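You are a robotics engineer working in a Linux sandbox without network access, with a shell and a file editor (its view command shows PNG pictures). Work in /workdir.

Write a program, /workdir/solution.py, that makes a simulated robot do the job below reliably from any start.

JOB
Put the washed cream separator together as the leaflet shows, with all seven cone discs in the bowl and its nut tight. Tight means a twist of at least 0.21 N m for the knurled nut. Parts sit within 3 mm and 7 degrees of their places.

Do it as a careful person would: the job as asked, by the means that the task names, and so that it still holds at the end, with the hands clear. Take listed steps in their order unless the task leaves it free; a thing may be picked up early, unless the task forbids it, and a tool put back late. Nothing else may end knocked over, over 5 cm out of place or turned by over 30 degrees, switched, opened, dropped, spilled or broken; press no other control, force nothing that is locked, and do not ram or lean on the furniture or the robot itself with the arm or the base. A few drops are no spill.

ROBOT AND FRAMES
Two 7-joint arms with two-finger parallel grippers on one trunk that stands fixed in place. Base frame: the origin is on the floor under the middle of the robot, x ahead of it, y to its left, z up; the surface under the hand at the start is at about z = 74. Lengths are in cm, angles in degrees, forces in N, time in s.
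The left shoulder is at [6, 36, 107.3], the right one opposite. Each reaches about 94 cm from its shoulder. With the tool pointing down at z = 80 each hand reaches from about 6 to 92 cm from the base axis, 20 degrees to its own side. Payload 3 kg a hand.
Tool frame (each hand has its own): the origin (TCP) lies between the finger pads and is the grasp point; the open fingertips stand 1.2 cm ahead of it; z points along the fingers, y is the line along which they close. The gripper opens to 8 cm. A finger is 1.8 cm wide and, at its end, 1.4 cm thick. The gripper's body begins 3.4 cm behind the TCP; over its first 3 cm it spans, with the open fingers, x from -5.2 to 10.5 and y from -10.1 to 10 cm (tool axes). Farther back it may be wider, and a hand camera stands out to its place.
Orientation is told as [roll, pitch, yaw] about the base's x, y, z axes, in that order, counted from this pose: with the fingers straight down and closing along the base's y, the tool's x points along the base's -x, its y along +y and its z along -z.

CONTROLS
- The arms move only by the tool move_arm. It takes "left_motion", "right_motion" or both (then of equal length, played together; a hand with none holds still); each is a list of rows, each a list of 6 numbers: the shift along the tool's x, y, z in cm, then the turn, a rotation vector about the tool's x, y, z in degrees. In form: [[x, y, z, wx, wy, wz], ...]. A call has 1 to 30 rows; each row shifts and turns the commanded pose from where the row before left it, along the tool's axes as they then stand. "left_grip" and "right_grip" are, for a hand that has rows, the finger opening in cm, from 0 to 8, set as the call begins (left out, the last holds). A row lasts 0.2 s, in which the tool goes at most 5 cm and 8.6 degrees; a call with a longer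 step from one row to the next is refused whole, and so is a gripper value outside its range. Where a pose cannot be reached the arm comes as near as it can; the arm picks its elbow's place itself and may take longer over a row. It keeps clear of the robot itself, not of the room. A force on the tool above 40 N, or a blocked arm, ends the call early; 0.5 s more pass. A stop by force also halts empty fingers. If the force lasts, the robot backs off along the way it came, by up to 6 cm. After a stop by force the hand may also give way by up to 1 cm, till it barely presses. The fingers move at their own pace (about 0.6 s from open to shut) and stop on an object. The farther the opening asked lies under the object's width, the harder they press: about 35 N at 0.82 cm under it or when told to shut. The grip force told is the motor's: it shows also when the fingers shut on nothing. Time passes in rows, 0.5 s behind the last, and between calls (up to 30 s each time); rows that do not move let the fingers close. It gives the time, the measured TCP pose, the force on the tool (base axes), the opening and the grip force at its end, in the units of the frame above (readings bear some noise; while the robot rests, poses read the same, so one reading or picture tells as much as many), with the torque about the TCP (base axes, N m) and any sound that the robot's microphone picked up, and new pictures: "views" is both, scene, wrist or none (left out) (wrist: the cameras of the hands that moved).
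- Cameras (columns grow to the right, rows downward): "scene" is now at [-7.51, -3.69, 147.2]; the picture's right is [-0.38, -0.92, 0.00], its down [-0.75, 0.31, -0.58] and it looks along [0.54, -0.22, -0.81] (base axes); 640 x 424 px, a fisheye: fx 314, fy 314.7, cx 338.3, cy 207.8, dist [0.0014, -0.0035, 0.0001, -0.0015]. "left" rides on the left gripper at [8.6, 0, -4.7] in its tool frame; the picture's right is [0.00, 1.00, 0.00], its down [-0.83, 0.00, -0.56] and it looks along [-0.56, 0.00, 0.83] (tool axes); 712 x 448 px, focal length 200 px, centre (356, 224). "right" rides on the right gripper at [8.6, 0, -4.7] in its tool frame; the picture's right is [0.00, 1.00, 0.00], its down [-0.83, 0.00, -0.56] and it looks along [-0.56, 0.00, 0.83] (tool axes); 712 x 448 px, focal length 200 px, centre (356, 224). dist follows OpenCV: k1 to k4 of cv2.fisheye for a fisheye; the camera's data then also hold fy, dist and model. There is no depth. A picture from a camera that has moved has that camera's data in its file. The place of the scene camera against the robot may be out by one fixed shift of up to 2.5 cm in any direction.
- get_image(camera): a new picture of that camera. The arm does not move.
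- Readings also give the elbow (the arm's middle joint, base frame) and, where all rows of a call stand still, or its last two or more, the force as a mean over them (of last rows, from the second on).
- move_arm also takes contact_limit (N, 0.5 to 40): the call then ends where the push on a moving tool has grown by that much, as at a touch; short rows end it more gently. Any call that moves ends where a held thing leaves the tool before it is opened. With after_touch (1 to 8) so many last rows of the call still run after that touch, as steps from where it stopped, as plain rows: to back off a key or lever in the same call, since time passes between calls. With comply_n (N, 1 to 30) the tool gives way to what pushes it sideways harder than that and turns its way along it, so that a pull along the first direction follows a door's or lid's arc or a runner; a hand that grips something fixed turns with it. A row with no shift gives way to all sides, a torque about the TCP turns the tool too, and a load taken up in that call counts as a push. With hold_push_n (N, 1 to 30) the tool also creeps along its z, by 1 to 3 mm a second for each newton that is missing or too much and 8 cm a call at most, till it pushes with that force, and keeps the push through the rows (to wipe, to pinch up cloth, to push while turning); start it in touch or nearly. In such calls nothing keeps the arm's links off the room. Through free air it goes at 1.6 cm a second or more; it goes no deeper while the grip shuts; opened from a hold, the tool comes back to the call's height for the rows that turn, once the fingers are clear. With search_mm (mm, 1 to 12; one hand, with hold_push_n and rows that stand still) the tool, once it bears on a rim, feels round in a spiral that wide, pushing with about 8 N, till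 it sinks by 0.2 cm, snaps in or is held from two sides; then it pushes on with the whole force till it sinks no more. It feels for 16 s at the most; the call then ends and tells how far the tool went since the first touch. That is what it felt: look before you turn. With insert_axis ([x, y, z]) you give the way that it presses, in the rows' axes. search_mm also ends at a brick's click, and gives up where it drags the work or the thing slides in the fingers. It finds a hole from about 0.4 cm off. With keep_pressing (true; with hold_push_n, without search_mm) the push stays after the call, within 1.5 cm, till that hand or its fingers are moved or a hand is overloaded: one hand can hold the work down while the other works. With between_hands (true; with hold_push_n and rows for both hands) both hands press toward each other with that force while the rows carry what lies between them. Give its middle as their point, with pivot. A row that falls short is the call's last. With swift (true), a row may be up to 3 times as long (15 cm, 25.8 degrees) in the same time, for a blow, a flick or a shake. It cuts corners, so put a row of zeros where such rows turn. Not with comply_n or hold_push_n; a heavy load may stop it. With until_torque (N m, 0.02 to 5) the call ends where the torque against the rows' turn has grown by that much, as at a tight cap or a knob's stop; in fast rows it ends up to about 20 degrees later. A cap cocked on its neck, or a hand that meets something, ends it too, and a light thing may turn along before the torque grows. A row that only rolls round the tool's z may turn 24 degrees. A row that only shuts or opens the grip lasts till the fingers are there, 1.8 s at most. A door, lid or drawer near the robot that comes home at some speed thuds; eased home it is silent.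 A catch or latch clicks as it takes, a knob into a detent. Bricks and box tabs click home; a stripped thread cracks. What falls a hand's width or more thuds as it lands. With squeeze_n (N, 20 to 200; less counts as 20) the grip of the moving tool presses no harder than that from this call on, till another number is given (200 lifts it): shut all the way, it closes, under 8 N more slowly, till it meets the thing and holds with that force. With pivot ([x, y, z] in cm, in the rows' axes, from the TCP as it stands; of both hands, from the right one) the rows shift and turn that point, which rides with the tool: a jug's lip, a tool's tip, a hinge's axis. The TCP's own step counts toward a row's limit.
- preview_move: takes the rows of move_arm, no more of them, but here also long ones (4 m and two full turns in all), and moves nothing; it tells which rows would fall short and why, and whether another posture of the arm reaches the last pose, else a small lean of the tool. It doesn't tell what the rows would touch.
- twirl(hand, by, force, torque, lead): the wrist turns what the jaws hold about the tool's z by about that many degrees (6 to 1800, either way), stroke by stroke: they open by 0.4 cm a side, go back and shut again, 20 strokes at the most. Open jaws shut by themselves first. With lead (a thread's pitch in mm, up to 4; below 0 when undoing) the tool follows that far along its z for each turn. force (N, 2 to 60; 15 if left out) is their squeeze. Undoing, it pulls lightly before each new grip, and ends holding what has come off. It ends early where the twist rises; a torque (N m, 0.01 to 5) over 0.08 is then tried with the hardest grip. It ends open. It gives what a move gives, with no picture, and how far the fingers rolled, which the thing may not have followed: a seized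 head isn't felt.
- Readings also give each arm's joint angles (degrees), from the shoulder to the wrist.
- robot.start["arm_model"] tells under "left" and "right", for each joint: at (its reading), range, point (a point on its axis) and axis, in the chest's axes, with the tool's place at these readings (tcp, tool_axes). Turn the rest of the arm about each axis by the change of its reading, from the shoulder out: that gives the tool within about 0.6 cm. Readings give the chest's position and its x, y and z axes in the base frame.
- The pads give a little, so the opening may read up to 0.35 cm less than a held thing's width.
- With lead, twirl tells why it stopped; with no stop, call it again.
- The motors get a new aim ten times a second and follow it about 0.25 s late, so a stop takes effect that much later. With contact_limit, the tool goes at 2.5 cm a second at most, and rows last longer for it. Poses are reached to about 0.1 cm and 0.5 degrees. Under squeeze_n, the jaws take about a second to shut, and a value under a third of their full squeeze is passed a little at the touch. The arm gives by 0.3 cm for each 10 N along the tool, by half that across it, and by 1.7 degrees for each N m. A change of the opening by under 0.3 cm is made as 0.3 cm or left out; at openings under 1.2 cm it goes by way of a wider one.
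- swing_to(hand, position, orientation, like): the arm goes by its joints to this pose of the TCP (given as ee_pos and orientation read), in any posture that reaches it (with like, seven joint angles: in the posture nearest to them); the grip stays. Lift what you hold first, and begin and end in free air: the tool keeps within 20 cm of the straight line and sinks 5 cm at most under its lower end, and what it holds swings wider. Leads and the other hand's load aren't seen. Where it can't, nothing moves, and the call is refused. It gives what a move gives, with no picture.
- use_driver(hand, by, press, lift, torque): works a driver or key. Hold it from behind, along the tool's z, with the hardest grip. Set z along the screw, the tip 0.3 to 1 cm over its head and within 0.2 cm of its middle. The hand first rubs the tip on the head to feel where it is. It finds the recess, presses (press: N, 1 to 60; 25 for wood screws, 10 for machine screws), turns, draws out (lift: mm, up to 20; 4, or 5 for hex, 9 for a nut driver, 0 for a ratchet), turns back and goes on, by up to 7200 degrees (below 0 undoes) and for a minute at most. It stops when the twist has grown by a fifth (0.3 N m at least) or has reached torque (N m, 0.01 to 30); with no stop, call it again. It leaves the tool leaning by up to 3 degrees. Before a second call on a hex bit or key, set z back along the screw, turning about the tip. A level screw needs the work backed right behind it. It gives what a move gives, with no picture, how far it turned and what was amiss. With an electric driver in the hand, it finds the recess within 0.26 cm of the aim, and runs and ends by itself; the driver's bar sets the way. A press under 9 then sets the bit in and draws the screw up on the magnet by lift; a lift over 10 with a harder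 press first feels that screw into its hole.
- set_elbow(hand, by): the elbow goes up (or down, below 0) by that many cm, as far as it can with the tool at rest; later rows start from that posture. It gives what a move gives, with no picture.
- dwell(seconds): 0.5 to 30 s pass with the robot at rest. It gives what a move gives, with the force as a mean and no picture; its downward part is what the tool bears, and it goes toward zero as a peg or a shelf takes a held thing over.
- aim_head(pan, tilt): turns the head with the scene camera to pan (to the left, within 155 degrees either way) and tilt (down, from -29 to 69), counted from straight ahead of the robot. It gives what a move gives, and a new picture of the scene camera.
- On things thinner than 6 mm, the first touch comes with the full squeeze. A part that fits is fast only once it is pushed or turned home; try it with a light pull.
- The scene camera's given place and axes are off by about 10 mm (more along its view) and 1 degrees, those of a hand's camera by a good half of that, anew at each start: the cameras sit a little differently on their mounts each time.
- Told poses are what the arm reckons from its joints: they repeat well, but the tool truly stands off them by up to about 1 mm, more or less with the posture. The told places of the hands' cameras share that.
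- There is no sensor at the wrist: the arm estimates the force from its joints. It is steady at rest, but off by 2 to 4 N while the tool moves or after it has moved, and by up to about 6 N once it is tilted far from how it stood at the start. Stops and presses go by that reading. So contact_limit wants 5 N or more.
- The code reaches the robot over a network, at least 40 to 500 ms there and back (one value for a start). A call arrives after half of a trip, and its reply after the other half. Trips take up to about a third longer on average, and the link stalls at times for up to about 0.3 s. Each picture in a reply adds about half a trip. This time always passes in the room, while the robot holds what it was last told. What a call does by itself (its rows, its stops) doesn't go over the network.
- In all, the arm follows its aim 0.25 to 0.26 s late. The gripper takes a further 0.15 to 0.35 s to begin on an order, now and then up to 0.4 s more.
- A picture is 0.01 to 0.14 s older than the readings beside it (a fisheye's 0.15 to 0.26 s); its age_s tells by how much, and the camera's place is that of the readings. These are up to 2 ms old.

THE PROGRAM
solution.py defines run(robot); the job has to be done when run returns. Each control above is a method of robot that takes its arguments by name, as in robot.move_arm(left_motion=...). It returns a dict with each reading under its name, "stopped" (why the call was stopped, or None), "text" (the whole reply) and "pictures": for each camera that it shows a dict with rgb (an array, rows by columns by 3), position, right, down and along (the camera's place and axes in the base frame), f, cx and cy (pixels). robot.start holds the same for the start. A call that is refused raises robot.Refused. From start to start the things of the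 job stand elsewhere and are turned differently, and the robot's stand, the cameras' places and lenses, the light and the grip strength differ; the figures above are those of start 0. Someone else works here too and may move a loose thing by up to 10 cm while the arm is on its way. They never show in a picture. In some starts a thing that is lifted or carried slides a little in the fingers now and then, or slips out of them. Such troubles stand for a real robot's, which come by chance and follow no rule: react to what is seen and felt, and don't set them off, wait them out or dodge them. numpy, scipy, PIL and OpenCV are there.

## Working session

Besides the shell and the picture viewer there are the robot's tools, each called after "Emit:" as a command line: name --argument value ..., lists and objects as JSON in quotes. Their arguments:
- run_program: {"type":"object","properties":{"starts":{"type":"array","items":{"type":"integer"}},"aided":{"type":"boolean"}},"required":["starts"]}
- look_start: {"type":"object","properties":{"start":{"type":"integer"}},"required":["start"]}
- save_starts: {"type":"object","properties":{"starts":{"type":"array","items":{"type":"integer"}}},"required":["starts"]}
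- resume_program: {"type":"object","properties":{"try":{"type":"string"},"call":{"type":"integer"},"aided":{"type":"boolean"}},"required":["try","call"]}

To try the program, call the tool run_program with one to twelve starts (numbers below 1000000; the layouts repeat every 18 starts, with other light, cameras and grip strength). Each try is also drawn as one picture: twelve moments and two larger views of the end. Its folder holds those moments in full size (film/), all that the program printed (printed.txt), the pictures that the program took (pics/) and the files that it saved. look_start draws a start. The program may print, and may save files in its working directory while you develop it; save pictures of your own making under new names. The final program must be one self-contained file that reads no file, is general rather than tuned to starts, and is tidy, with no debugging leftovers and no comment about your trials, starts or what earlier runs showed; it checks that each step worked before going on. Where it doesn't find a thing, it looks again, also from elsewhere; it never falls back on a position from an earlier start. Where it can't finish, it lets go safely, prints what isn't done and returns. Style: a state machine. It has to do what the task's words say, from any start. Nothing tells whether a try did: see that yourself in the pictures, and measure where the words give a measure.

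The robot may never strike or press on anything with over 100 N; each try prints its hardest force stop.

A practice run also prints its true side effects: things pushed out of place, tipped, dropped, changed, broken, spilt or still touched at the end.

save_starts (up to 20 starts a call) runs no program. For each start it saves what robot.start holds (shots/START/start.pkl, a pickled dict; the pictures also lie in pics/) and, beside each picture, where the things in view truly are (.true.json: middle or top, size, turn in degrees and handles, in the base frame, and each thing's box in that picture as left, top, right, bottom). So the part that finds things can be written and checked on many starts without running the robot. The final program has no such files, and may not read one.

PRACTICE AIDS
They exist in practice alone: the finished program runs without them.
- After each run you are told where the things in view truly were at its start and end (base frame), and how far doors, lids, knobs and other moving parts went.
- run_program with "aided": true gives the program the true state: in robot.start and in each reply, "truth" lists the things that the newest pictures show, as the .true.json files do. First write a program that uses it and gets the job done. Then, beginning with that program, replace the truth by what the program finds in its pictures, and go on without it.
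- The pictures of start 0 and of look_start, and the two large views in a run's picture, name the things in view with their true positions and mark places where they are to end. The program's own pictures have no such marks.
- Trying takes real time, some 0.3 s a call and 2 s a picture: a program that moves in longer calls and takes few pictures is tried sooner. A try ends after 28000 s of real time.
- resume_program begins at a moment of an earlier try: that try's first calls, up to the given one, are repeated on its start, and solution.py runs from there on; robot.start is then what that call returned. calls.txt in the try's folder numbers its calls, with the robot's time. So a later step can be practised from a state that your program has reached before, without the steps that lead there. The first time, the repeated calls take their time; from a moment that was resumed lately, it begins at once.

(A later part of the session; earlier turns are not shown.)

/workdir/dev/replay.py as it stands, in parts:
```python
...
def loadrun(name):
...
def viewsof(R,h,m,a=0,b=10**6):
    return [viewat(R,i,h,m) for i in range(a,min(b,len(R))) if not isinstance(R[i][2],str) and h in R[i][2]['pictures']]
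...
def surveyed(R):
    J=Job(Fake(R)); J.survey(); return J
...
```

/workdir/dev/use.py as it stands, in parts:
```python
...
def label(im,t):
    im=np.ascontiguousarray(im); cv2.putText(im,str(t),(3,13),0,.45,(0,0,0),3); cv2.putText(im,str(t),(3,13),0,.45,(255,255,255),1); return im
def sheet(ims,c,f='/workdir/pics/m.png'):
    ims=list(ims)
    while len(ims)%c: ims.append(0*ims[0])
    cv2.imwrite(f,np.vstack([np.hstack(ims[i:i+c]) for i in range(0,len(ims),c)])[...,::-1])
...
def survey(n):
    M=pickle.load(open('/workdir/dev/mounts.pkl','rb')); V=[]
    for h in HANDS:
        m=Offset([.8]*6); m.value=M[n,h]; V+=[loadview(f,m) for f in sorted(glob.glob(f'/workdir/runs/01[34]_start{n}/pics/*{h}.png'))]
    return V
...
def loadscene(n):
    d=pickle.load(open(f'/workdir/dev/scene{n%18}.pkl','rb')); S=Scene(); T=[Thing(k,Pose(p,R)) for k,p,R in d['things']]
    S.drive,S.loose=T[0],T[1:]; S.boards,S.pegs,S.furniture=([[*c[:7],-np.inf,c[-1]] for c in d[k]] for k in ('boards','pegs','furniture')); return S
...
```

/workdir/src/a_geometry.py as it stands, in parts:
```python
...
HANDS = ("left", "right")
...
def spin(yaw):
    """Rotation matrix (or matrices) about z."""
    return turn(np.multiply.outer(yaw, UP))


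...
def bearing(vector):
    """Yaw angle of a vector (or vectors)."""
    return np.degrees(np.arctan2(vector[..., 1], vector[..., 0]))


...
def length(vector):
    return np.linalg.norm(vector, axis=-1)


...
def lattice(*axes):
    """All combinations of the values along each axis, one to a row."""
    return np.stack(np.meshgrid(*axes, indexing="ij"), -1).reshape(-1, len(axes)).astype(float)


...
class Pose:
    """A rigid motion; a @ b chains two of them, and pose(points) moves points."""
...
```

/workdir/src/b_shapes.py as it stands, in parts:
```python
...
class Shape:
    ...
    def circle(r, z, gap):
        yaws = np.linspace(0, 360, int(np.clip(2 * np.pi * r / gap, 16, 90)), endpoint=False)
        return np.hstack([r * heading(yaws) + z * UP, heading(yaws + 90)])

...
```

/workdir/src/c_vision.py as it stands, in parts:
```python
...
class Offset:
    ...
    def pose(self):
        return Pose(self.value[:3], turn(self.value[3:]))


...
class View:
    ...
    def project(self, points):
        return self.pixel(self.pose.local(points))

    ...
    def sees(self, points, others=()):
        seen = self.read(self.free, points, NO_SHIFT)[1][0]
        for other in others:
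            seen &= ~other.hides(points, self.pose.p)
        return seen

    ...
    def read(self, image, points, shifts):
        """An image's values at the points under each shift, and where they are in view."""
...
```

```bash
cd /workdir && cat src/a_geometry.py src/b_shapes.py; cat dev/t_plan.py dev/x_flat.py dev/ed.py dev/hook.py
```

```text
"""Put the cream separator together with two arms and their hand cameras.

The parts are bodies of revolution.  They are found by matching their outlines with the
edges and colours in the hand cameras' pictures, and the same fit calibrates the cameras.
A state machine takes each part through looking, gripping, measuring it in the fingers,
seating it by touch and checking it by sight.  Lengths are in cm, angles in degrees.
"""
import contextlib
import copy
import itertools
from collections import namedtuple

import cv2
import numpy as np
from scipy.spatial import cKDTree
from scipy.spatial.transform import Rotation

cv2.setNumThreads(1)

# ---------------------------------------------------------------------------- geometry

TABLE = 74.0
UP = np.array([0.0, 0.0, 1.0])
FINGERS_DOWN = np.diag([-1.0, 1.0, -1.0])
HANDS = ("left", "right")
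SIDE = {"left": 1.0, "right": -1.0}
OTHER = {"left": "right", "right": "left"}


def turn(vector):
    """Rotation matrix of a rotation vector."""
    return Rotation.from_rotvec(np.array(vector, float), degrees=True).as_matrix()


def turn_vector(matrix):
    """Rotation vector of a rotation matrix."""
    return Rotation.from_matrix(matrix).as_rotvec(degrees=True)


def spin(yaw):
    """Rotation matrix (or matrices) about z."""
    return turn(np.multiply.outer(yaw, UP))


def heading(yaw):
    """Level unit vector (or vectors) of a yaw angle."""
    angle = np.radians(yaw)
    return np.stack([np.cos(angle), np.sin(angle), 0 * angle], -1)


def bearing(vector):
    """Yaw angle of a vector (or vectors)."""
    return np.degrees(np.arctan2(vector[..., 1], vector[..., 0]))


def wrap(angle, period=360.0):
    return (angle + period / 2) % period - period / 2


def length(vector):
    return np.linalg.norm(vector, axis=-1)


def unit(vector):
    return vector / np.maximum(length(vector), 1e-9)[..., None]


def lean(axis):
    """Rotation vector of the shortest turn from straight up to a unit axis."""
    across = np.cross(UP, axis) + [1e-8, 0, 0]
    return unit(across) * np.degrees(np.arctan2(length(across), axis[..., 2]))[..., None]


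def tilted(tilts):
    """Rotation matrices that lean by each of the tilts, to all sides."""
    return [turn(tilt * heading(yaw)) for tilt in tilts
            for yaw in np.linspace(0, 360, 1 + int(22 * np.sin(np.radians(tilt))), endpoint=False)]


def lattice(*axes):
    """All combinations of the values along each axis, one to a row."""
    return np.stack(np.meshgrid(*axes, indexing="ij"), -1).reshape(-1, len(axes)).astype(float)


def span(half, step):
    """Evenly spaced values on both sides of zero."""
    count = int(round(half / step))
    return np.arange(-count, count + 1) * step


class Pose:
    """A rigid motion; a @ b chains two of them, and pose(points) moves points."""

    def __init__(self, p=(0, 0, 0), R=np.eye(3)):
        self.p = np.array(p, float)
        self.R = np.array(R, float)

    def __matmul__(self, other):
        return Pose(self(other.p), self.R @ other.R)

    def __call__(self, points):
        return np.asarray(points) @ self.R.T + self.p

    def local(self, points):
        return (np.asarray(points) - self.p) @ self.R

    def inverse(self):
        return Pose(-self.p @ self.R, self.R.T)

    def shifted(self, shift):
        return Pose(self.p + shift, self.R)

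    def at_height(self, z):
        return Pose([self.p[0], self.p[1], z], self.R)

    def is_near(self, other, distance, angle):
        return (length(self.p - other.p) < distance
                and length(turn_vector(self.R.T @ other.R)) < angle)

    @property
    def tilt(self):
        return float(length(lean(self.R[:, 2])))

    @property
    def yaw(self):
        return float(bearing(turn(-lean(self.R[:, 2])) @ self.R[:, 0]))


# ---------------------------------------------------------------------------- the parts

RIM = True
ALL_ROUND = (0, 0, 0)


class Shape:
    """A body of revolution, given by its closed (r, z) outline, with extra straight edges.

    Corners marked RIM show as circles in a picture.  A straight edge is given by its ends
    and the side from which it can be seen.  The origin is the middle of the foot.
    """

    GAP = 0.3

    def __init__(self, colour, outline, lines=()):
        self.colour = colour
        self.outline = np.array([corner[:2] for corner in outline], float)
        self.radius, self.height = self.outline.max(0)
        self.sides = list(zip(self.outline, np.roll(self.outline, -1, 0)))
        edges = [self.circle(*corner[:2], self.GAP) for corner in outline if len(corner) > 2]
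        facing = [ALL_ROUND] * len(edges) + [line[2] for line in lines]
        edges += [self.line(*np.array(line[:2], float), self.GAP) for line in lines]
        self.edges = np.vstack(edges)
        self.facing = np.repeat(facing, [len(edge) for edge in edges], 0)
        self.skin = np.vstack([self.band(a, b) for a, b in self.sides
                               if a[0] + b[0] > 0 and length(b - a) > 0.45])

    def band(self, a, b):
        """Points round the middle of one side of the outline, with their normals."""
        points, tangents = np.hsplit(self.circle(*(a + b) / 2, self.radius / 4), 2)
        dr, dz = unit(b - a)
        return np.hstack([points, dz * np.cross(tangents, UP) - dr * UP])

    @staticmethod
    def circle(r, z, gap):
        yaws = np.linspace(0, 360, int(np.clip(2 * np.pi * r / gap, 16, 90)), endpoint=False)
        return np.hstack([r * heading(yaws) + z * UP, heading(yaws + 90)])

    @staticmethod
    def line(a, b, gap):
        count = max(1, int(length(b - a) / gap))
        share = (np.arange(count)[:, None] + 0.5) / count
        return np.hstack([a + share * (b - a), np.tile(unit(b - a), (count, 1))])

    def lowest(self, pose):
        """The body's lowest point."""
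        way = -unit(pose.R[2] * [1, 1, 0])
        corners = pose(self.outline @ np.array([way, UP]))
        return corners[corners[:, 2].argmin()]

    def resting(self, R, height=0.0):
        """The body's pose in an attitude on a level surface, its middle over the origin."""
        pose = Pose(-R[:, 2] * self.height / 2, R)
        return pose.shifted((height - self.lowest(pose)[2]) * UP)

    def distance(self, points):
        """Distance from each of the points (in the body's own frame) to its surface."""
        sides = np.roll(self.outline, -1, 0) - self.outline
        gaps = np.c_[length(points[:, :2]), points[:, 2]][:, None] - self.outline
        shares = np.clip((gaps * sides).sum(2) / (sides * sides).sum(1), 0, 1)
        return length(gaps - shares[..., None] * sides).min(1)

    def hides(self, points, eye):
        """Which of the points this body hides from the eye (all in its own frame)."""
        ray = unit(eye - points)
        start = self.outline
        dr, dz = (np.roll(start, -1, 0) - start).T
        dz = np.where(abs(dz) < 1e-3, 1e-3, dz)
        r0 = start[:, 0] + dr / dz * (points[:, 2:] - start[:, 1])
        growth = dr / dz * ray[:, 2:]
        a = (ray[:, :2] ** 2).sum(1, keepdims=True) - growth ** 2
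        a = np.where(abs(a) < 1e-12, 1e-12, a)
        b = (points[:, :2] * ray[:, :2]).sum(1, keepdims=True) - r0 * growth
        c = (points[:, :2] ** 2).sum(1, keepdims=True) - r0 ** 2
        square = b * b - a * c
        root = np.sqrt(np.maximum(square, 0))
        hidden = np.zeros(len(points), bool)
        for distance in ((-b - root) / a, (-b + root) / a):
            share = (points[:, 2:] + distance * ray[:, 2:] - start[:, 1]) / dz
            hidden |= ((square > 0) & (distance > 0.12) & (share >= 0) & (share <= 1)).any(1)
        return hidden

    def visible_skin(self, eye):
        """Points of the surface that face the eye squarely enough to show their colour."""
        points, normals = np.hsplit(self.skin, 2)
        points = points[(unit(eye - points) * normals).sum(1) > 0.4]
        return points[~self.hides(points, eye)]

    def visible_edges(self, eye):
        """Points and tangents of the rims, edges and silhouettes that the eye sees."""
        edges = [self.edges[((eye - self.edges[:, :3]) * self.facing).sum(1) >= 0]]
        distance, yaw = max(length(eye[:2]), 1e-6), bearing(eye)
        for (r0, z0), (r1, z1) in self.sides:
            if z1 - z0 < 0.35 or r0 + r1 == 0:
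                continue
            cosine = (r0 + (r1 - r0) / (z1 - z0) * (eye[2] - z0)) / distance
            if abs(cosine) < 0.9:
                for way in heading(yaw + np.degrees(np.arccos(cosine)) * np.array([-1, 1])):
                    edges.append(self.line((r0 + 0.003) * way + z0 * UP,
                                           (r1 + 0.003) * way + z1 * UP,
                                           self.GAP * length(eye) / distance))
        edges = np.vstack(edges)
        edges = edges[~self.hides(edges[:, :3], eye)]
        return edges[:, :3], edges[:, 3:]


def wire_shape(colour, lines, skin):
    """A shape that has only straight edges, and some points of its surface with their normals."""
    shape = Shape(colour, [(0, 0), (0.5, 0), (0, 0.1)], lines)
    shape.skin = skin
    return shape


def leaflet():
    """The leaflet, which leans back from the middle of its lower edge."""
    left, right, rise = np.array([[0, 21.05, 0.47], [0, -21.05, 0.47], [15, 0, 26]])
    ends = [(left, right), (left, left + rise), (right, right + rise), (left + rise, right + rise)]
    return wire_shape("pale", [(a, b, ALL_ROUND) for a, b in ends],
                      lattice([1], span(19, 1), [2.2], [-0.87], [0], [0.5]))


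def plate(x, y, top):
    """Edges of a rectangular plate."""
    corners = np.array([(x, y, 0), (-x, y, 0), (-x, -y, 0), (x, -y, 0)])
    sides = list(zip(corners, np.roll(corners, 1, 0)))
    return ([(a + top * UP, b + top * UP, ALL_ROUND) for a, b in sides]
            + [(a, b, unit(a + b) - 0.3 * UP) for a, b in sides])


def channel(top):
    """Edges of a spout's channel, which slopes away along x."""
    end, low = top - 0.52, top - 1.83
    lines = [((5, y, top), (10.37, y, end), ALL_ROUND) for y in (-0.9, -0.63, 0.63, 0.9)]
    for y in (-0.9, 0.9):
        lines += [((5, y, top - 1.3), (10.37, y, low), (0, y, -0.15)),
                  ((10.37, y, end), (10.37, y, low), (0, y, -0.15))]
    return lines + [((10.37, -0.9, low), (10.37, 0.9, low), (1, 0, 0)),
                    ((10.37, -0.6, low + 0.3), (10.37, 0.6, low + 0.3), (1, 0, 0))]


SKIRT = [(5.1, 0.8), (5.1, 0), (5.39, 0, RIM), (5.39, 0.98, RIM), (5, 0.98)]
SHAPES = {
    "leaflet": leaflet(),
    "drive": Shape("pale", [(0, 0.6), (5.71, 0.6), (4.79, 4.38), (4.88, 4.9), (5, 4.9),
                            (5, 6.5, RIM), (4.49, 6.6, RIM), (4.49, 5.65, RIM), (0.92, 5.7),
                            (0.91, 6, RIM), (0, 6)], plate(6.2, 6.6, 0.6)),
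    "base": Shape("pale", [(0, 0), (1.2, 0), (1.2, 0.7), (3.25, 0.71, RIM), (3.28, 1.38, RIM),
                           (2.43, 1.38), (2.43, 1.68, RIM), (1.18, 3.34, RIM), (0.8, 3.34),
                           (0.8, 8.9), (0.6, 9.2, RIM), (0, 9.2)]),
    "ring": Shape("orange", [(3, 0, RIM), (3, 0.5, RIM), (2.5, 0.5, RIM), (2.5, 0, RIM)]),
    "disc": Shape("pale", [(2.5, 0), (2.7, 0.22, RIM), (1.23, 1.72, RIM), (0.86, 1.7, RIM)]),
    "neck": Shape("yellow", [(2.5, 0), (2.7, 0.2, RIM), (1.24, 1.71, RIM), (1.24, 2.61, RIM),
                             (0.86, 2.6, RIM), (0.86, 1.7)]),
    "hood": Shape("pale", [(3.19, 0, RIM), (3.19, 3.41, RIM), (1.69, 4.91, RIM),
                           (1.69, 6.11, RIM), (0.87, 6.11, RIM), (0.87, 5.6), (2.9, 3.3),
                           (2.9, 0, RIM)]),
    "nut": Shape("yellow", [(1.36, 0, RIM), (1.36, 1.2, RIM), (0.83, 1.2, RIM), (0.83, 0)]),
    "milk": Shape("blue", SKIRT + [(5, 5.6, RIM), (4.69, 5.69, RIM), (4.69, 1), (3.8, 1),
                                   (3.75, 3.24), (3.66, 3.24, RIM), (3.66, 0.8)], channel(3.75)),
    "cream": Shape("yellow", SKIRT + [(4.97, 4.39, RIM), (4.69, 4.41, RIM), (4.69, 1), (3.7, 1),
                                      (2.6, 3.16), (2.42, 3.16, RIM), (3.6, 0.8)], channel(3.1)),
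    "chamber": Shape("pale", SKIRT + [(4.98, 3.33, RIM), (4.69, 3.43, RIM), (4.69, 1.01, RIM),
                                      (0.57, 1.05, RIM), (0.57, 0.7)]),
    "float": Shape("red", [(0, 0), (2.3, 0), (2.5, 0.2, RIM), (2.5, 1.4, RIM), (2.3, 1.6, RIM),
                           (0, 1.6)]),
    "vat": Shape("pale", [(5.1, 0.8), (5.1, 0), (5.42, 0, RIM), (5.22, 0.91, RIM),
                          (6.92, 3.55, RIM), (6.9, 6.19, RIM), (6.61, 6.21, RIM), (6.6, 3.7),
                          (4.89, 1.06, RIM), (1, 1.1), (1, 2.36, RIM), (0.6, 2.37, RIM),
                          (0.6, 0.7)]),
    "stopper": Shape("black", [(0, 0), (0.5, 0.1, RIM), (0.58, 1.55), (0.8, 1.6, RIM),
                               (0.8, 1.85, RIM), (0.4, 2.35), (0.4, 5.75), (0.85, 5.8, RIM),
                               (0.85, 7.45, RIM), (0, 7.6)]),
}
CHANNELS = {kind: wire_shape(SHAPES[kind].colour, channel(top),
                             lattice(np.arange(6.5, 10, 0.5), [0], [top - 0.8], [0], [0], [1]))
            for kind, top in (("milk", 3.75), ("cream", 3.1))}

# The leaflet's steps, each with the height over the table at which the part's foot is set.
STEPS = ([("base", 6.0), ("ring", 7.4)] + [("disc", 8.05 + 0.4 * i) for i in range(7)]
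         + [("neck", 10.85), ("hood", 7.9), ("nut", 14.85), ("milk", 5.9), ("cream", 10.9),
            ("chamber", 14.6), ("float", 15.7), ("vat", 17.3), ("stopper", 18.2)])
SPOUT_YAW = {"milk": 135.0, "cream": -135.0}
RACK_HEIGHT = {"ring": 1.9, "disc": 2.1, "neck": 2.1, "stopper": 1.1}
FALLEN_TILTS = {"base": (108,), "disc": (39, 180), "neck": (39, 135), "hood": (90, 180),
                "stopper": (90,)}
THREADED = ("ring", "disc", "neck")
CASINGS = ("milk", "cream", "chamber", "vat")
REVERSIBLE = ("ring", "nut", "float")
BOARD = 1.0
WALL_TOP = 300.0
POST_TOP = TABLE + 15.2


exec(open('/workdir/dev/use.py').read())
class Rb: start={}
for n in (map(int,sys.argv[1:]) if sys.argv[1:] else range(18)):
    J=Job(Rb); S=J.scene=loadscene(n); o=''; t0=time.time()
    while J.step<len(STEPS):
        x=next(J.options(),None); k=STEPS[J.step][0]
        if not x: o+=k+':NONE '; t=J.loose_parts(J.step)[0]
        else:
            t,P=x; J.hand=P.hand; tilt=Pose(R=P.place.R@FINGERS_DOWN).tilt
            o+=(t.kind[:2]+':' if t.kind!='disc' else '')+P.hand[0].upper()+(f"{tilt:.0f}" if tilt>1 else '')+(f"({P.cost:.0f})" if P.cost>6 else '')+('* ' if not S.on_stack(P.goal) else ' ')
            if not S.on_stack(P.goal): S.loose[S.loose.index(t)]=Thing(t.kind,P.goal); continue
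        S.loose.remove(t); S.stack.append(Thing(k,S.seat(J.step)))
    print(n,o,round(time.time()-t0),flush=True)

# experiment: lay ring and discs flat on or beside the boards; aim the stopper wrongly at first
RNG=np.random.default_rng(int(time.time()*1000)%10**6); DONE=set()
_survey=Job.survey
def _x(J):
    r=_survey(J); del STEPS[15]; del STEPS[5:12]; return r
Job.survey=_x
_carry=Job.carry
def _c(J):
    S,A,t=J.scene,J.arms,J.part
    if t.kind in('ring','disc') and J.step not in DONE:
        DONE.add(J.step); P=Planner(S,t); DEV['state']='x'
        for _ in range(400):
            m=t.pose.p+np.r_[RNG.normal(0,7,2),0]; goal=Pose([*m[:2],S.ground(m)]); pts=goal(t.shape.circle(t.shape.radius,.3,1)[:,:3])
            if clearance(np.insert(pts,3,0,axis=1),S.pegs+[c for o in S.others(t) for c in columns_of(o)]).min()<.1 or min(length(np.array(c[:2])-m[:2]) for c in S.pegs)<3.5 or S.ground(pts).max()<74.5: continue
            goal=goal.at_height(75.6); c=P.costs(J.hand,goal,J.hold,YAWS,J.plan.grip.after)
            if c.min()<16: break
        else: return _carry(J)
        place=goal@Pose(R=spin(YAWS[c.argmin()]))@J.hold; A.travel(J.hand,place.shifted(5*UP),t); A.feel(J.hand,place); log('  LAID',t.kind,goal.p)
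        J.replace_part(Thing(t.kind,goal)); return J.lost
    return _carry(J)
_c.__name__='carry'; Job.carry=_c
_dab=Job.dab
def _d(J,shifts,height,forces=(6,)):
    if J.part.kind=='stopper' and 'st' not in DONE:
        DONE.add('st'); off=RNG.uniform(.3,1.3)*heading(RNG.choice([0,180])+RNG.normal(0,30)); log('  BIAS',off); shifts=np.array(shifts)[:6]+off
    return _dab(J,shifts,height,forces)
Job.dab=_d
def sub(p,*pairs):
    p='/workdir/src/'+p; s=open(p).read()
    for a,b in pairs:
        assert a in s,(p,a); s=s.replace(a,b)
    open(p,'w').write(s)
def cut(p,a,b,new):
    p='/workdir/src/'+p; s=open(p).read(); i=s.index(a); j=s.index(b,i) if b else len(s); open(p,'w').write(s[:i]+new+s[j:])


# ---- development only: log and record
import pickle, time, traceback
np.set_printoptions(precision=2,suppress=True,linewidth=220)
KN={'bowl base':'base','rubber ring':'ring','cone disc':'disc','necked disc':'neck','bowl hood':'hood','milk spout':'milk','cream spout':'cream','float chamber':'chamber','float':'float','milk vat':'vat','vat stopper':'stopper','knurled nut':'nut'}
LOG=[]; REC=[]; DEV={}
def log(*a):
    LOG.append(' '.join(f'{x:.2f}' if isinstance(x,(float,np.floating)) else str(x) for x in a))
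    if DEV.get('echo'): print(LOG[-1])
def strip(r):
    r=dict(r); r['pictures']={k:{a:(cv2.imencode('.png',np.asarray(b),[cv2.IMWRITE_PNG_COMPRESSION,1])[1] if a=='rgb' and False else b) for a,b in p.items() if a!='rgb'} for k,p in (r.get('pictures') or {}).items()}; return r
class Recorder:
    def __init__(s,r): s.r=r; s.start=r.start; s.Refused=r.Refused; REC.append(('start',{},strip(r.start)))
    def __getattr__(s,name):
        def f(**k):
            try: r=getattr(s.r,name)(**k)
            except s.Refused as e: REC.append((name,k,str(e))); log('  REFUSED',name,e); raise
            REC.append((name,k,strip(r)))
            if r.get('pictures'): DEV['truth']=r.get('truth',[])
            h=k.get('hand') or ('left' if 'left_motion' in k else 'right')
            if name=='preview_move':
                if 'every row' not in r['text']: log('  preview',r['text'][:200].replace('\n',' '))
            elif name!='get_image':
                DEV['t']=r['t']; extra={a:b for a,b in r.items() if not a.startswith(('left','right','chest','head','stop')) and a not in('t','text','pictures','truth')}
                if r['stopped'] or extra: log('  #%d'%(len(REC)-1),name,np.array(r[h+'_ee_pos']),'w',r[h+'_gripper_width'],str(r['stopped']).replace('the force on the tool changed by as much as was asked','TOUCH').split('; the c')[0][-110:],extra or '')
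            return r
        return f
def _err(t):
    best=None
    for x in DEV.get('truth',[]):
        if KN.get(x['name'])==t.kind:
            c=t.pose([2.5*(t.kind in SPOUT_YAW),0,t.shape.height/2]); e=c-x['centre']
            if best is None or length(e)<length(best[0]): best=(e,x['tilt'])
    return f'err {best[0]} truetilt {best[1]}' if best else ''
def _fit(name):
    f=globals()[name]
    def g(views,thing,*a,**k):
        t=f(views,thing,*a,**k)
        if DEV.get('state')!='survey':
            R=a[0].R if name=='refit_held' else np.eye(3)
            log('  #%d'%(len(REC)-1),name,t.kind,'score',t.score,'d',(t.middle-thing.middle)@R,'rot',(turn_vector(t.pose.R@thing.pose.R.T)@R).round(1),_err(t))
            if 'fit' in DEV: DEV['fit'](name,views,thing,t)
        return t
    globals()[name]=g
for _n in ('refit','refit_held','refit_seated'): _fit(_n)
_fa=fit_anyhow
def fit_anyhow(views,kind,middle,scenery):
    t=_fa(views,kind,middle,scenery); log('  #%d'%(len(REC)-1),'anyhow',kind,len(views),'at',middle,'->',t.middle,'tilt %.0f'%t.pose.tilt,'score',t.score,_err(t)); return t
_tw=Arms.try_twist
def _tw2(s,*a):
    x=_tw(s,*a); log('  twist',x,[(r[a[0]+'_wrist_torque'][2],r[a[0]+'_orientation'][2]) for n,k,r in REC[-4:]]); return x
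Arms.try_twist=_tw2
def _state(name):
    f=getattr(Job,name)
    def g(s,*a):
        DEV['state']=name; DEV['job']=s; r=f(s,*a); nxt=getattr(r,'__name__',r)
        if name=='survey' and nxt=='choose': log('survey drive',s.scene.drive.pose.p,s.scene.drive.pose.yaw,*[m.value for m in s.arms.mounts.values()])
        elif name=='choose' and nxt=='approach':
            p=s.plan; ts=lambda t:'%.0f/%.0f'%(Pose(R=t.R@FINGERS_DOWN).yaw,Pose(R=t.R@FINGERS_DOWN).tilt)
            log('STEP',s.step,s.part.kind,'try',len(s.tried),'#%d'%len(REC),'t',round(DEV['t']),'real',round(time.time()-DEV['t0']),p.hand,p.grip.style,s.part.pose.p,ts(p.pick),ts(p.place),'cost',p.cost,'' if s.scene.on_stack(p.goal) else f'ASIDE {p.goal.p}')
        elif name in('lower','set_by') and nxt=='release': log('  foot',s.foot()-s.plan.goal.p[2],'xy',((s.tool@s.hold.inverse()).p-s.goal().p)[:2])
        elif (name,nxt) not in(('approach','grasp'),('grasp','carry'),('carry','lower'),('carry','set_by'),('release','check'),('check','accept'),('check','tighten'),('tighten','accept'),('choose','finish'),('release','choose'),('inspect','choose')): log('  !!',name,'->',nxt,'#%d'%len(REC),'w',s.arms.opening(s.hand))
        return r
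    g.__name__=name; setattr(Job,name,g)
for _n in 'survey choose approach grasp carry set_by lower release check tighten lost find judge press put_down inspect'.split(): _state(_n)
def run(robot):
    t=DEV['t0']=time.time(); c=time.process_time()
    try: Job(Recorder(robot)).run()
    except Exception: print(traceback.format_exc()[-900:])
    finally:
        open('log.txt','w').write('\n'.join(LOG)+'\n'); pickle.dump(REC,open('rec.pkl','wb'))
        import resource; print('MB',resource.getrusage(0).ru_maxrss//1000,'real',round(time.time()-t),'cpu',round(time.process_time()-c),[l.strip()[3:] for l in LOG if '!!' in l])
```

```bash
cd /workdir && ls runs | tail -20 && cat dev/use.py dev/crop.py && ls dev/*.pkl && grep -n "STEP 1 \|LAID\|anyhow" runs/028_start15/log.txt | head -30
```

```text
025_start5
026_start72
026_start73
026_start74
026_start75
026_start76
026_start77
026_start78
026_start80
026_start81
027_start72
028_start0
028_start1
028_start10
028_start12
028_start15
028_start3
028_start7
028_start9
029_start1
import glob,json,pickle,sys,time,os
exec(''.join(open(f).read() for f in sorted(glob.glob('/workdir/src/[a-z]_*.py'))))
np.set_printoptions(precision=2,suppress=True,linewidth=200)
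def loadpic(f):
    j=json.load(open(f[:-4]+'.json')); j['rgb']=cv2.imread(f)[...,::-1].copy(); return j
def loadview(f,m,w=8):
    p=loadpic(f); v=View(p,m,w); v.raw=p['rgb']; v.name=f; return v
KN={'bowl base':'base','rubber ring':'ring','cone disc':'disc','necked disc':'neck','bowl hood':'hood','milk spout':'milk','cream spout':'cream','float chamber':'chamber','float':'float','milk vat':'vat','vat stopper':'stopper','knurled nut':'nut','bowl nut':'nut'}
def truth(n):
    out=[]
    for t in json.load(open(f'/workdir/shots/{n%18}/pics/000_scene.true.json'))['things']:
        p=np.r_[t['centre'][:2],t['foot_top_z'][0]]
        if 'spout' in t['name']: p-=2.5*heading(t['yaw'])
        out.append(Thing(KN[t['name']],Pose(p,spin(t['yaw'])),(.1,.1,.02,.1,.1,1)))
    return out
def overlay(v,things,centre,rad,size=360,rot=True):
    u=v.project(np.array(centre)); h=rad*v.focal/v.pose.local(np.array(centre))[2]; s=size/(2*h)
    A=np.array([[-s,0,size/2+s*u[0]],[0,-s,size/2+s*u[1]]]); raw=getattr(v,'raw',None)
    raw=(v.rgb.clip(0,255).astype(np.uint8) if raw is None else raw)
    im=cv2.warpAffine(raw,A,(size,size),flags=cv2.INTER_CUBIC)
    for t in things:
        P,_=v.edges(t.shape,t.pose); P=P[v.sees(P,[o for o in things if o is not t])]
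        for q in v.project(P)@A[:,:2].T+A[:,2]:
            if 0<=q[0]<size-1 and 0<=q[1]<size-1: im[int(q[1]):int(q[1])+2,int(q[0]):int(q[0])+2]=(0,255,0)
    return im
def full(v,things=(),s=1):
    raw=getattr(v,'raw',None); im=(v.rgb.clip(0,255).astype(np.uint8) if raw is None else raw).copy()
    im[cv2.morphologyEx(v.free,cv2.MORPH_GRADIENT,np.ones((2,2),np.uint8))>0]=(0,255,255)
    im=cv2.resize(im,None,fx=s,fy=s,interpolation=cv2.INTER_CUBIC if s>=1 else cv2.INTER_AREA)
    for t in things:
        P,_=v.edges(t.shape,t.pose); P=P[v.sees(P,[o for o in things if o is not t])]
        for q in (v.project(P)+.5)*s: im[int(q[1]),int(q[0])]=(0,255,0)
    return im[::-1,::-1].copy()
def label(im,t):
    im=np.ascontiguousarray(im); cv2.putText(im,str(t),(3,13),0,.45,(0,0,0),3); cv2.putText(im,str(t),(3,13),0,.45,(255,255,255),1); return im
def sheet(ims,c,f='/workdir/pics/m.png'):
    ims=list(ims)
    while len(ims)%c: ims.append(0*ims[0])
    cv2.imwrite(f,np.vstack([np.hstack(ims[i:i+c]) for i in range(0,len(ims),c)])[...,::-1])
def section(v,xy,rmax,z0,z1,res=.02,s=None):
    d=unit(np.r_[np.array(xy)-v.pose.p[:2],0]); s=np.array([d[1],-d[0],0]) if s is None else s
    r=np.arange(-rmax,rmax,res); z=np.arange(z1,z0,-res)
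    P=np.r_[xy,0]+r[None,:,None]*s+z[:,None,None]*UP
    im=cv2.remap(v.raw,v.project(P).astype(np.float32),None,cv2.INTER_CUBIC)
    for a in range(-int(rmax),int(rmax)+1):
        for b in range(1,int(z1-z0)+1): cv2.circle(im,(int((a+rmax)/res),int((z1-z0-b)/res)),1,(0,255,0),-1)
    return im
def M1(h):
    m=Offset([.8]*6); m.value=np.array({'right':[.564,-.345,-.823,.062,-.297,.453],'left':[-.015,-.384,.156,.411,.064,-.016]}[h]); return m
def survey(n):
    M=pickle.load(open('/workdir/dev/mounts.pkl','rb')); V=[]
    for h in HANDS:
        m=Offset([.8]*6); m.value=M[n,h]; V+=[loadview(f,m) for f in sorted(glob.glob(f'/workdir/runs/01[34]_start{n}/pics/*{h}.png'))]
    return V
def ortho(V,z=74,res=.3):
    xs=np.arange(125,15,-res); ys=np.arange(90,-95,-res); P=lattice(xs,ys,[z]); best=np.zeros(len(P)); im=np.zeros((len(P),3),np.uint8)
    for v in V:
        w=v.sees(P)/length(P-v.pose.p); k=w>best; best[k]=w[k]; im[k]=sample(v.rgb,v.project(P[k]))
    im=im.reshape(len(xs),len(ys),3)
    for x in range(20,125,20):
        for y in range(-80,90,20): cv2.circle(im,(int((90-y)/res),int((125-x)/res)),3 if (x,y)==(60,0) else 1,(0,255,0),-1)
    return im
def loadscene(n):
    d=pickle.load(open(f'/workdir/dev/scene{n%18}.pkl','rb')); S=Scene(); T=[Thing(k,Pose(p,R)) for k,p,R in d['things']]
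    S.drive,S.loose=T[0],T[1:]; S.boards,S.pegs,S.furniture=([[*c[:7],-np.inf,c[-1]] for c in d[k]] for k in ('boards','pegs','furniture')); return S
def toolstr(t):
    u=Pose(R=t.R@FINGERS_DOWN); return f'{u.yaw:.0f}/{u.tilt:.0f}'
def fits(pat='*'):
    for f in sorted(glob.glob(f'/workdir/dev/fits/{pat}.pkl')): yield from pickle.load(open(f,'rb'))
def unpack(d):
    V=[]
    for p,m,dr,o in d['views']:
        M=Offset([1]*6); M.value=m; p=dict(p,rgb=cv2.imread(p['file'])[...,::-1].copy()); v=View(p,M,o); v.raw=p['rgb']; v.drift.value=dr; v.update(); V.append(v)
    T=lambda t:Thing(t[0],Pose(t[1],t[2]))
    return V,T(d['thing']),Pose(*d['tool']),[T(t) for t in d['others']],T(d['found'])
def finds(pat='*'):
    for f in sorted(glob.glob(f'/workdir/dev/finds/{pat}.pkl')): yield from pickle.load(open(f,'rb'))
def unpack2(d):
    V=[]
    for p,m,dr,o in d['views']:
        M=Offset([1]*6); M.value=m; p=dict(p,rgb=cv2.imread(p['file'])[...,::-1].copy()); v=View(p,M,o); v.raw=p['rgb']; v.drift.value=dr; v.update(); V.append(v)
    T=lambda t:Thing(t[0],Pose(t[1],t[2])); S=Scene(); S.drive=T(d['drive']); S.loose=[T(t) for t in d['loose']]; S.stack=[T(t) for t in d['stack']]; S.boards,S.pegs,S.furniture=d['fixed']; S.holder=Pose(d['holder'])
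    return V,S
# crop.py run:call[,call..] ... : middle parts of hand pictures
exec(open('/workdir/dev/replay.py').read()); ims=[]; wide='-w' in sys.argv
for a in sys.argv[1:]:
    if a[0]=='-': continue
    n,cs=a.split(':'); R=loadrun(n)
    for i in map(int,cs.split(',')):
        while isinstance(R[i][2],str) or not R[i][2]['pictures']: i-=1
        for h,p in withrgb(R[i][2])['pictures'].items():
            im=p['rgb'][::-1,::-1]; ims.append(label((im if wide else im[20:320,206:506]).copy(),f'{n[4:]} {i}'))
sheet(ims,min(len(ims),2 if wide else 5))
dev/mounts.pkl
dev/s1.pkl
dev/scene0.pkl
dev/scene1.pkl
dev/scene10.pkl
dev/scene11.pkl
dev/scene12.pkl
dev/scene13.pkl
dev/scene14.pkl
dev/scene15.pkl
dev/scene16.pkl
dev/scene17.pkl
dev/scene2.pkl
dev/scene3.pkl
dev/scene4.pkl
dev/scene5.pkl
dev/scene6.pkl
dev/scene7.pkl
dev/scene8.pkl
dev/scene9.pkl
9:STEP 1 ring try 1 #55 t 116 real 253 left inside [58.99  7.37 75.91] -53/0 -53/0 cost 2.19 
13:  LAID ring [56.89 10.14 75.6 ]
15:  #81 anyhow ring 3 at [57.11 10.14 75.26] -> [56.97 10.14 75.61] tilt 16 score 0.74 err [ 0.17 -0.06 -0.09] truetilt 17
18:STEP 1 ring try 2 #84 t 170 real 315 right inside [57.04 10.14 75.38] -166/16 22/0 cost 9.36 
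23:  #110 anyhow ring 3 at [57.12 10.06 75.26] -> [56.81 10.1  75.43] tilt 15 score 0.74 err [ 0.01 -0.   -0.17] truetilt 16
26:STEP 1 ring try 3 #113 t 223 real 369 right inside [56.88 10.1  75.19] -173/23 22/8 cost 10.16 
31:  #139 anyhow ring 3 at [56.79 10.11 75.24] -> [56.78 10.05 75.39] tilt 16 score 0.75 err [ 0.08  0.05 -0.21] truetilt 16
34:STEP 1 ring try 4 #142 t 274 real 423 right inside [56.85 10.05 75.15] -166/16 22/0 cost 9.01 
38:  #168 anyhow ring 3 at [57.05 10.12 75.27] -> [56.76 10.07 75.38] tilt 15 score 0.75 err [ 0.06  0.07 -0.22] truetilt 16
41:STEP 1 ring try 5 #171 t 325 real 476 right inside [56.83 10.07 75.14] 171/31 22/16 cost 14.49 
46:  #197 anyhow ring 3 at [56.72 10.09 75.25] -> [56.73 10.09 75.38] tilt 15 score 0.75 err [ 0.03  0.19 -0.22] truetilt 16
49:STEP 1 ring try 6 #200 t 377 real 531 right inside [56.8  10.09 75.14] -179/23 22/8 cost 10.37 
54:  #226 anyhow ring 3 at [56.65 10.07 75.24] -> [56.64 10.05 75.33] tilt 16 score 0.75 err [ 0.04  0.15 -0.27] truetilt 16
57:STEP 1 ring try 7 #229 t 428 real 584 right inside [56.71 10.05 75.09] -159/9 120/8 cost 15.03 
62:  #255 anyhow ring 3 at [56.89 10.04 75.26] -> [56.63 10.06 75.35] tilt 16 score 0.76 err [ 0.03  0.16 -0.25] truetilt 16
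65:STEP 1 ring try 8 #258 t 479 real 636 right inside [56.7  10.06 75.11] -164/16 22/0 cost 9.20 
70:  #284 anyhow ring 3 at [56.85 10.06 75.26] -> [56.64 10.05 75.35] tilt 16 score 0.76 err [ 0.04  0.15 -0.25] truetilt 16
73:STEP 1 ring try 9 #287 t 531 real 688 right inside [56.71 10.05 75.11] -165/8 120/8 cost 14.86 
78:  #313 anyhow ring 3 at [56.92 10.1  75.26] -> [56.62 10.06 75.35] tilt 16 score 0.75 err [ 0.12  0.16 -0.25] truetilt 16
81:STEP 1 ring try 10 #316 t 582 real 737 right inside [56.69 10.07 75.11] -180/24 22/8 cost 10.00 
86:  #342 anyhow ring 3 at [56.9  10.07 75.25] -> [56.62 10.12 75.34] tilt 16 score 0.76 err [ 0.12  0.12 -0.26] truetilt 16
89:STEP 1 ring try 11 #345 t 633 real 791 right inside [56.68 10.13 75.1 ] 179/24 22/8 cost 10.09 
94:  #371 anyhow ring 3 at [56.58 10.15 75.24] -> [56.57 10.13 75.36] tilt 16 score 0.75 err [ 0.07  0.13 -0.24] truetilt 17
97:STEP 1 ring try 12 #374 t 684 real 845 right inside [56.64 10.13 75.12] -172/16 22/0 cost 9.19 
102:  #400 anyhow ring 3 at [56.84 10.15 75.26] -> [56.61 10.13 75.33] tilt 16 score 0.76 err [ 0.11  0.13 -0.27] truetilt 17
```

```bash
cd /workdir && export OMP_NUM_THREADS=1 && cat dev/replay.py; cat > /tmp/rails.py <<'E'
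exec(open('/workdir/dev/use.py').read())
ims=[]
for n in (0,3,7,9,12,15):
    S=loadscene(n); V=survey(n)
    ring,stopper=(next(t.pose.p for t in S.loose if t.kind==k) for k in('ring','stopper'))
    small=Pose(ring*[1,1,0],spin(bearing(ring-stopper)+90))
    res=.05; xs=np.arange(-5,5,res); ys=np.arange(-11,13,res)
    P=small(lattice(xs,ys,[75.9]))
    v=min([v for v in V if v.sees(ring[None]).all()],key=lambda v:length(v.pose.p-ring))
    im=cv2.remap(v.raw,v.project(P).reshape(len(xs),len(ys),2).astype(np.float32),None,cv2.INTER_CUBIC)
    for a in range(-4,5):
        for b in range(-10,13): cv2.circle(im,(int((b+11)/res),int((a+5)/res)),2 if a==b==0 else 1,(0,255,0),-1)
    ims.append(label(im,n))
sheet(ims,2)
E
python3 /tmp/rails.py
```

```text
# helpers to work on a recorded run
exec(open('/workdir/dev/use.py').read())
def loadrun(name):
    d=f'/workdir/runs/{name}'; R=pickle.load(open(d+'/rec.pkl','rb'))
    for h in HANDS+('scene',):
        fs=[(f,json.load(open(f[:-4]+'.json'))) for f in sorted(glob.glob(d+f'/pics/*_{h}.png'),key=lambda f:int(os.path.basename(f).split('_')[0]))]; i=0
        for n,k,r in R:
            if not isinstance(r,str) and h in r['pictures']:
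                p=r['pictures'][h]
                for j in range(i,len(fs)):
                    if 'position' not in fs[j][1] or length(np.array(fs[j][1]['position'])-p['position'])<.03: p['file']=fs[j][0]; i=j+1; break
    return R
def withrgb(r):
    r=dict(r); r['pictures']={h:dict(p,rgb=cv2.imread(p['file'])[...,::-1].copy()) for h,p in r['pictures'].items() if 'file' in p}; return r
def reading(R,i):
    while isinstance(R[i][2],str) or 'left_ee_pos' not in R[i][2]: i-=1
    return R[i][2]
def toolat(R,i,h):
    r=reading(R,i); return Pose(r[h+'_ee_pos'],Rotation.from_euler('xyz',r[h+'_orientation'],degrees=True).as_matrix()@FINGERS_DOWN)
def viewat(R,i,h,m):
    p=withrgb(R[i][2])['pictures'][h]; v=View(p,m,reading(R,i)[h+'_gripper_width']); v.raw=p['rgb']; v.i=i; v.truth=R[i][2].get('truth'); return v
def viewsof(R,h,m,a=0,b=10**6):
    return [viewat(R,i,h,m) for i in range(a,min(b,len(R))) if not isinstance(R[i][2],str) and h in R[i][2]['pictures']]
class End(Exception): pass
class Fake:
    class Refused(Exception): pass
    def __init__(s,R): s.R=R; s.i=0; s.start=withrgb(R[0][2])
    def __getattr__(s,name):
        def f(**k):
            s.i+=1
            if s.i>=len(s.R) or s.R[s.i][0]!=name: raise End((s.i,name))
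            if isinstance(s.R[s.i][2],str): raise s.Refused(s.R[s.i][2])
            return withrgb(s.R[s.i][2])
        return f
def surveyed(R):
    J=Job(Fake(R)); J.survey(); return J
def err(t,tr):
    E=[t.pose([2.5*(t.kind in SPOUT_YAW),0,t.shape.height/2])-x['centre'] for x in tr or [] if KN.get(x['name'])==t.kind]
    return min(E,key=length) if E else NoneTraceback (most recent call last):
  File "/tmp/rails.py", line 4, in <module>
    S=loadscene(n); V=survey(n)
                      ~~~~~~^^^
  File "<string>", line 53, in survey
KeyError: (0, 'left')
```

View /workdir/pics/m.png

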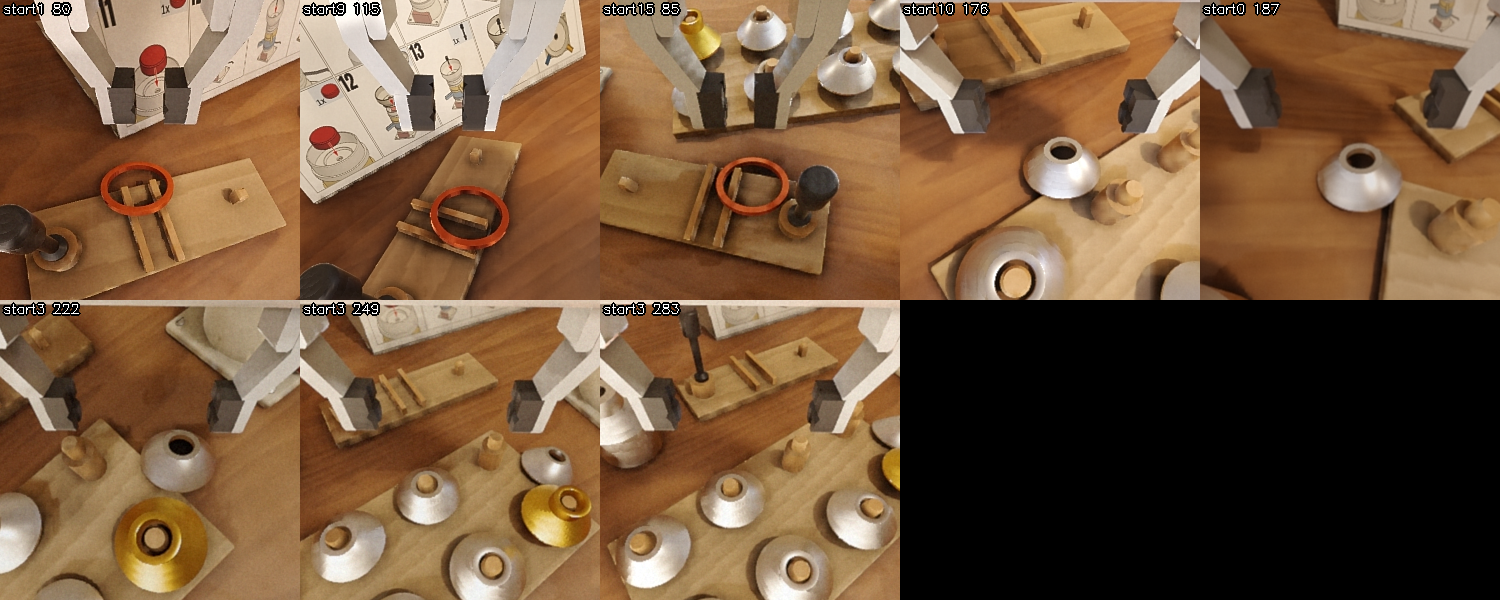

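```bash
cd /workdir && export OMP_NUM_THREADS=1 && cat > /tmp/rails.py <<'E'
exec(open('/workdir/dev/replay.py').read())
ims=[]
for n,cs in (('028_start15',(78,86)),('028_start9',(108,116)),('028_start1',(72,81))):
    R=loadrun(n); J=surveyed(R); S=J.scene
    pickle.dump(dict(things=[(t.kind,t.pose.p,t.pose.R) for t in S.things],furniture=S.furniture),open(f'/tmp/sc_{n}.pkl','wb'))
    ring,stopper=(next(t.pose.p for t in S.loose if t.kind==k) for k in('ring','stopper'))
    small=Pose(ring*[1,1,0],spin(bearing(ring-stopper)+90))
    res=.04; xs=np.arange(-5,5,res); ys=np.arange(-6,6,res)
    P=small(lattice(xs,ys,[75.9]))
    V=[v for h in HANDS for v in viewsof(R,h,J.arms.mounts[h],cs[0]-8,cs[1]+1)]
    for v in sorted([v for v in V if v.sees(ring[None]).all()],key=lambda v:length(v.pose.p-ring))[:3]:
        im=cv2.remap(v.raw,v.project(P).reshape(len(xs),len(ys),2).astype(np.float32),None,cv2.INTER_CUBIC)
        for a in range(-4,5):
            for b in range(-5,6): cv2.circle(im,(int((b+6)/res),int((a+5)/res)),2 if a==b==0 else 1,(0,255,0),-1)
        ims.append(label(im,n))
sheet(ims,3)
E
python3 /tmp/rails.py
```

```text
(no output)
```

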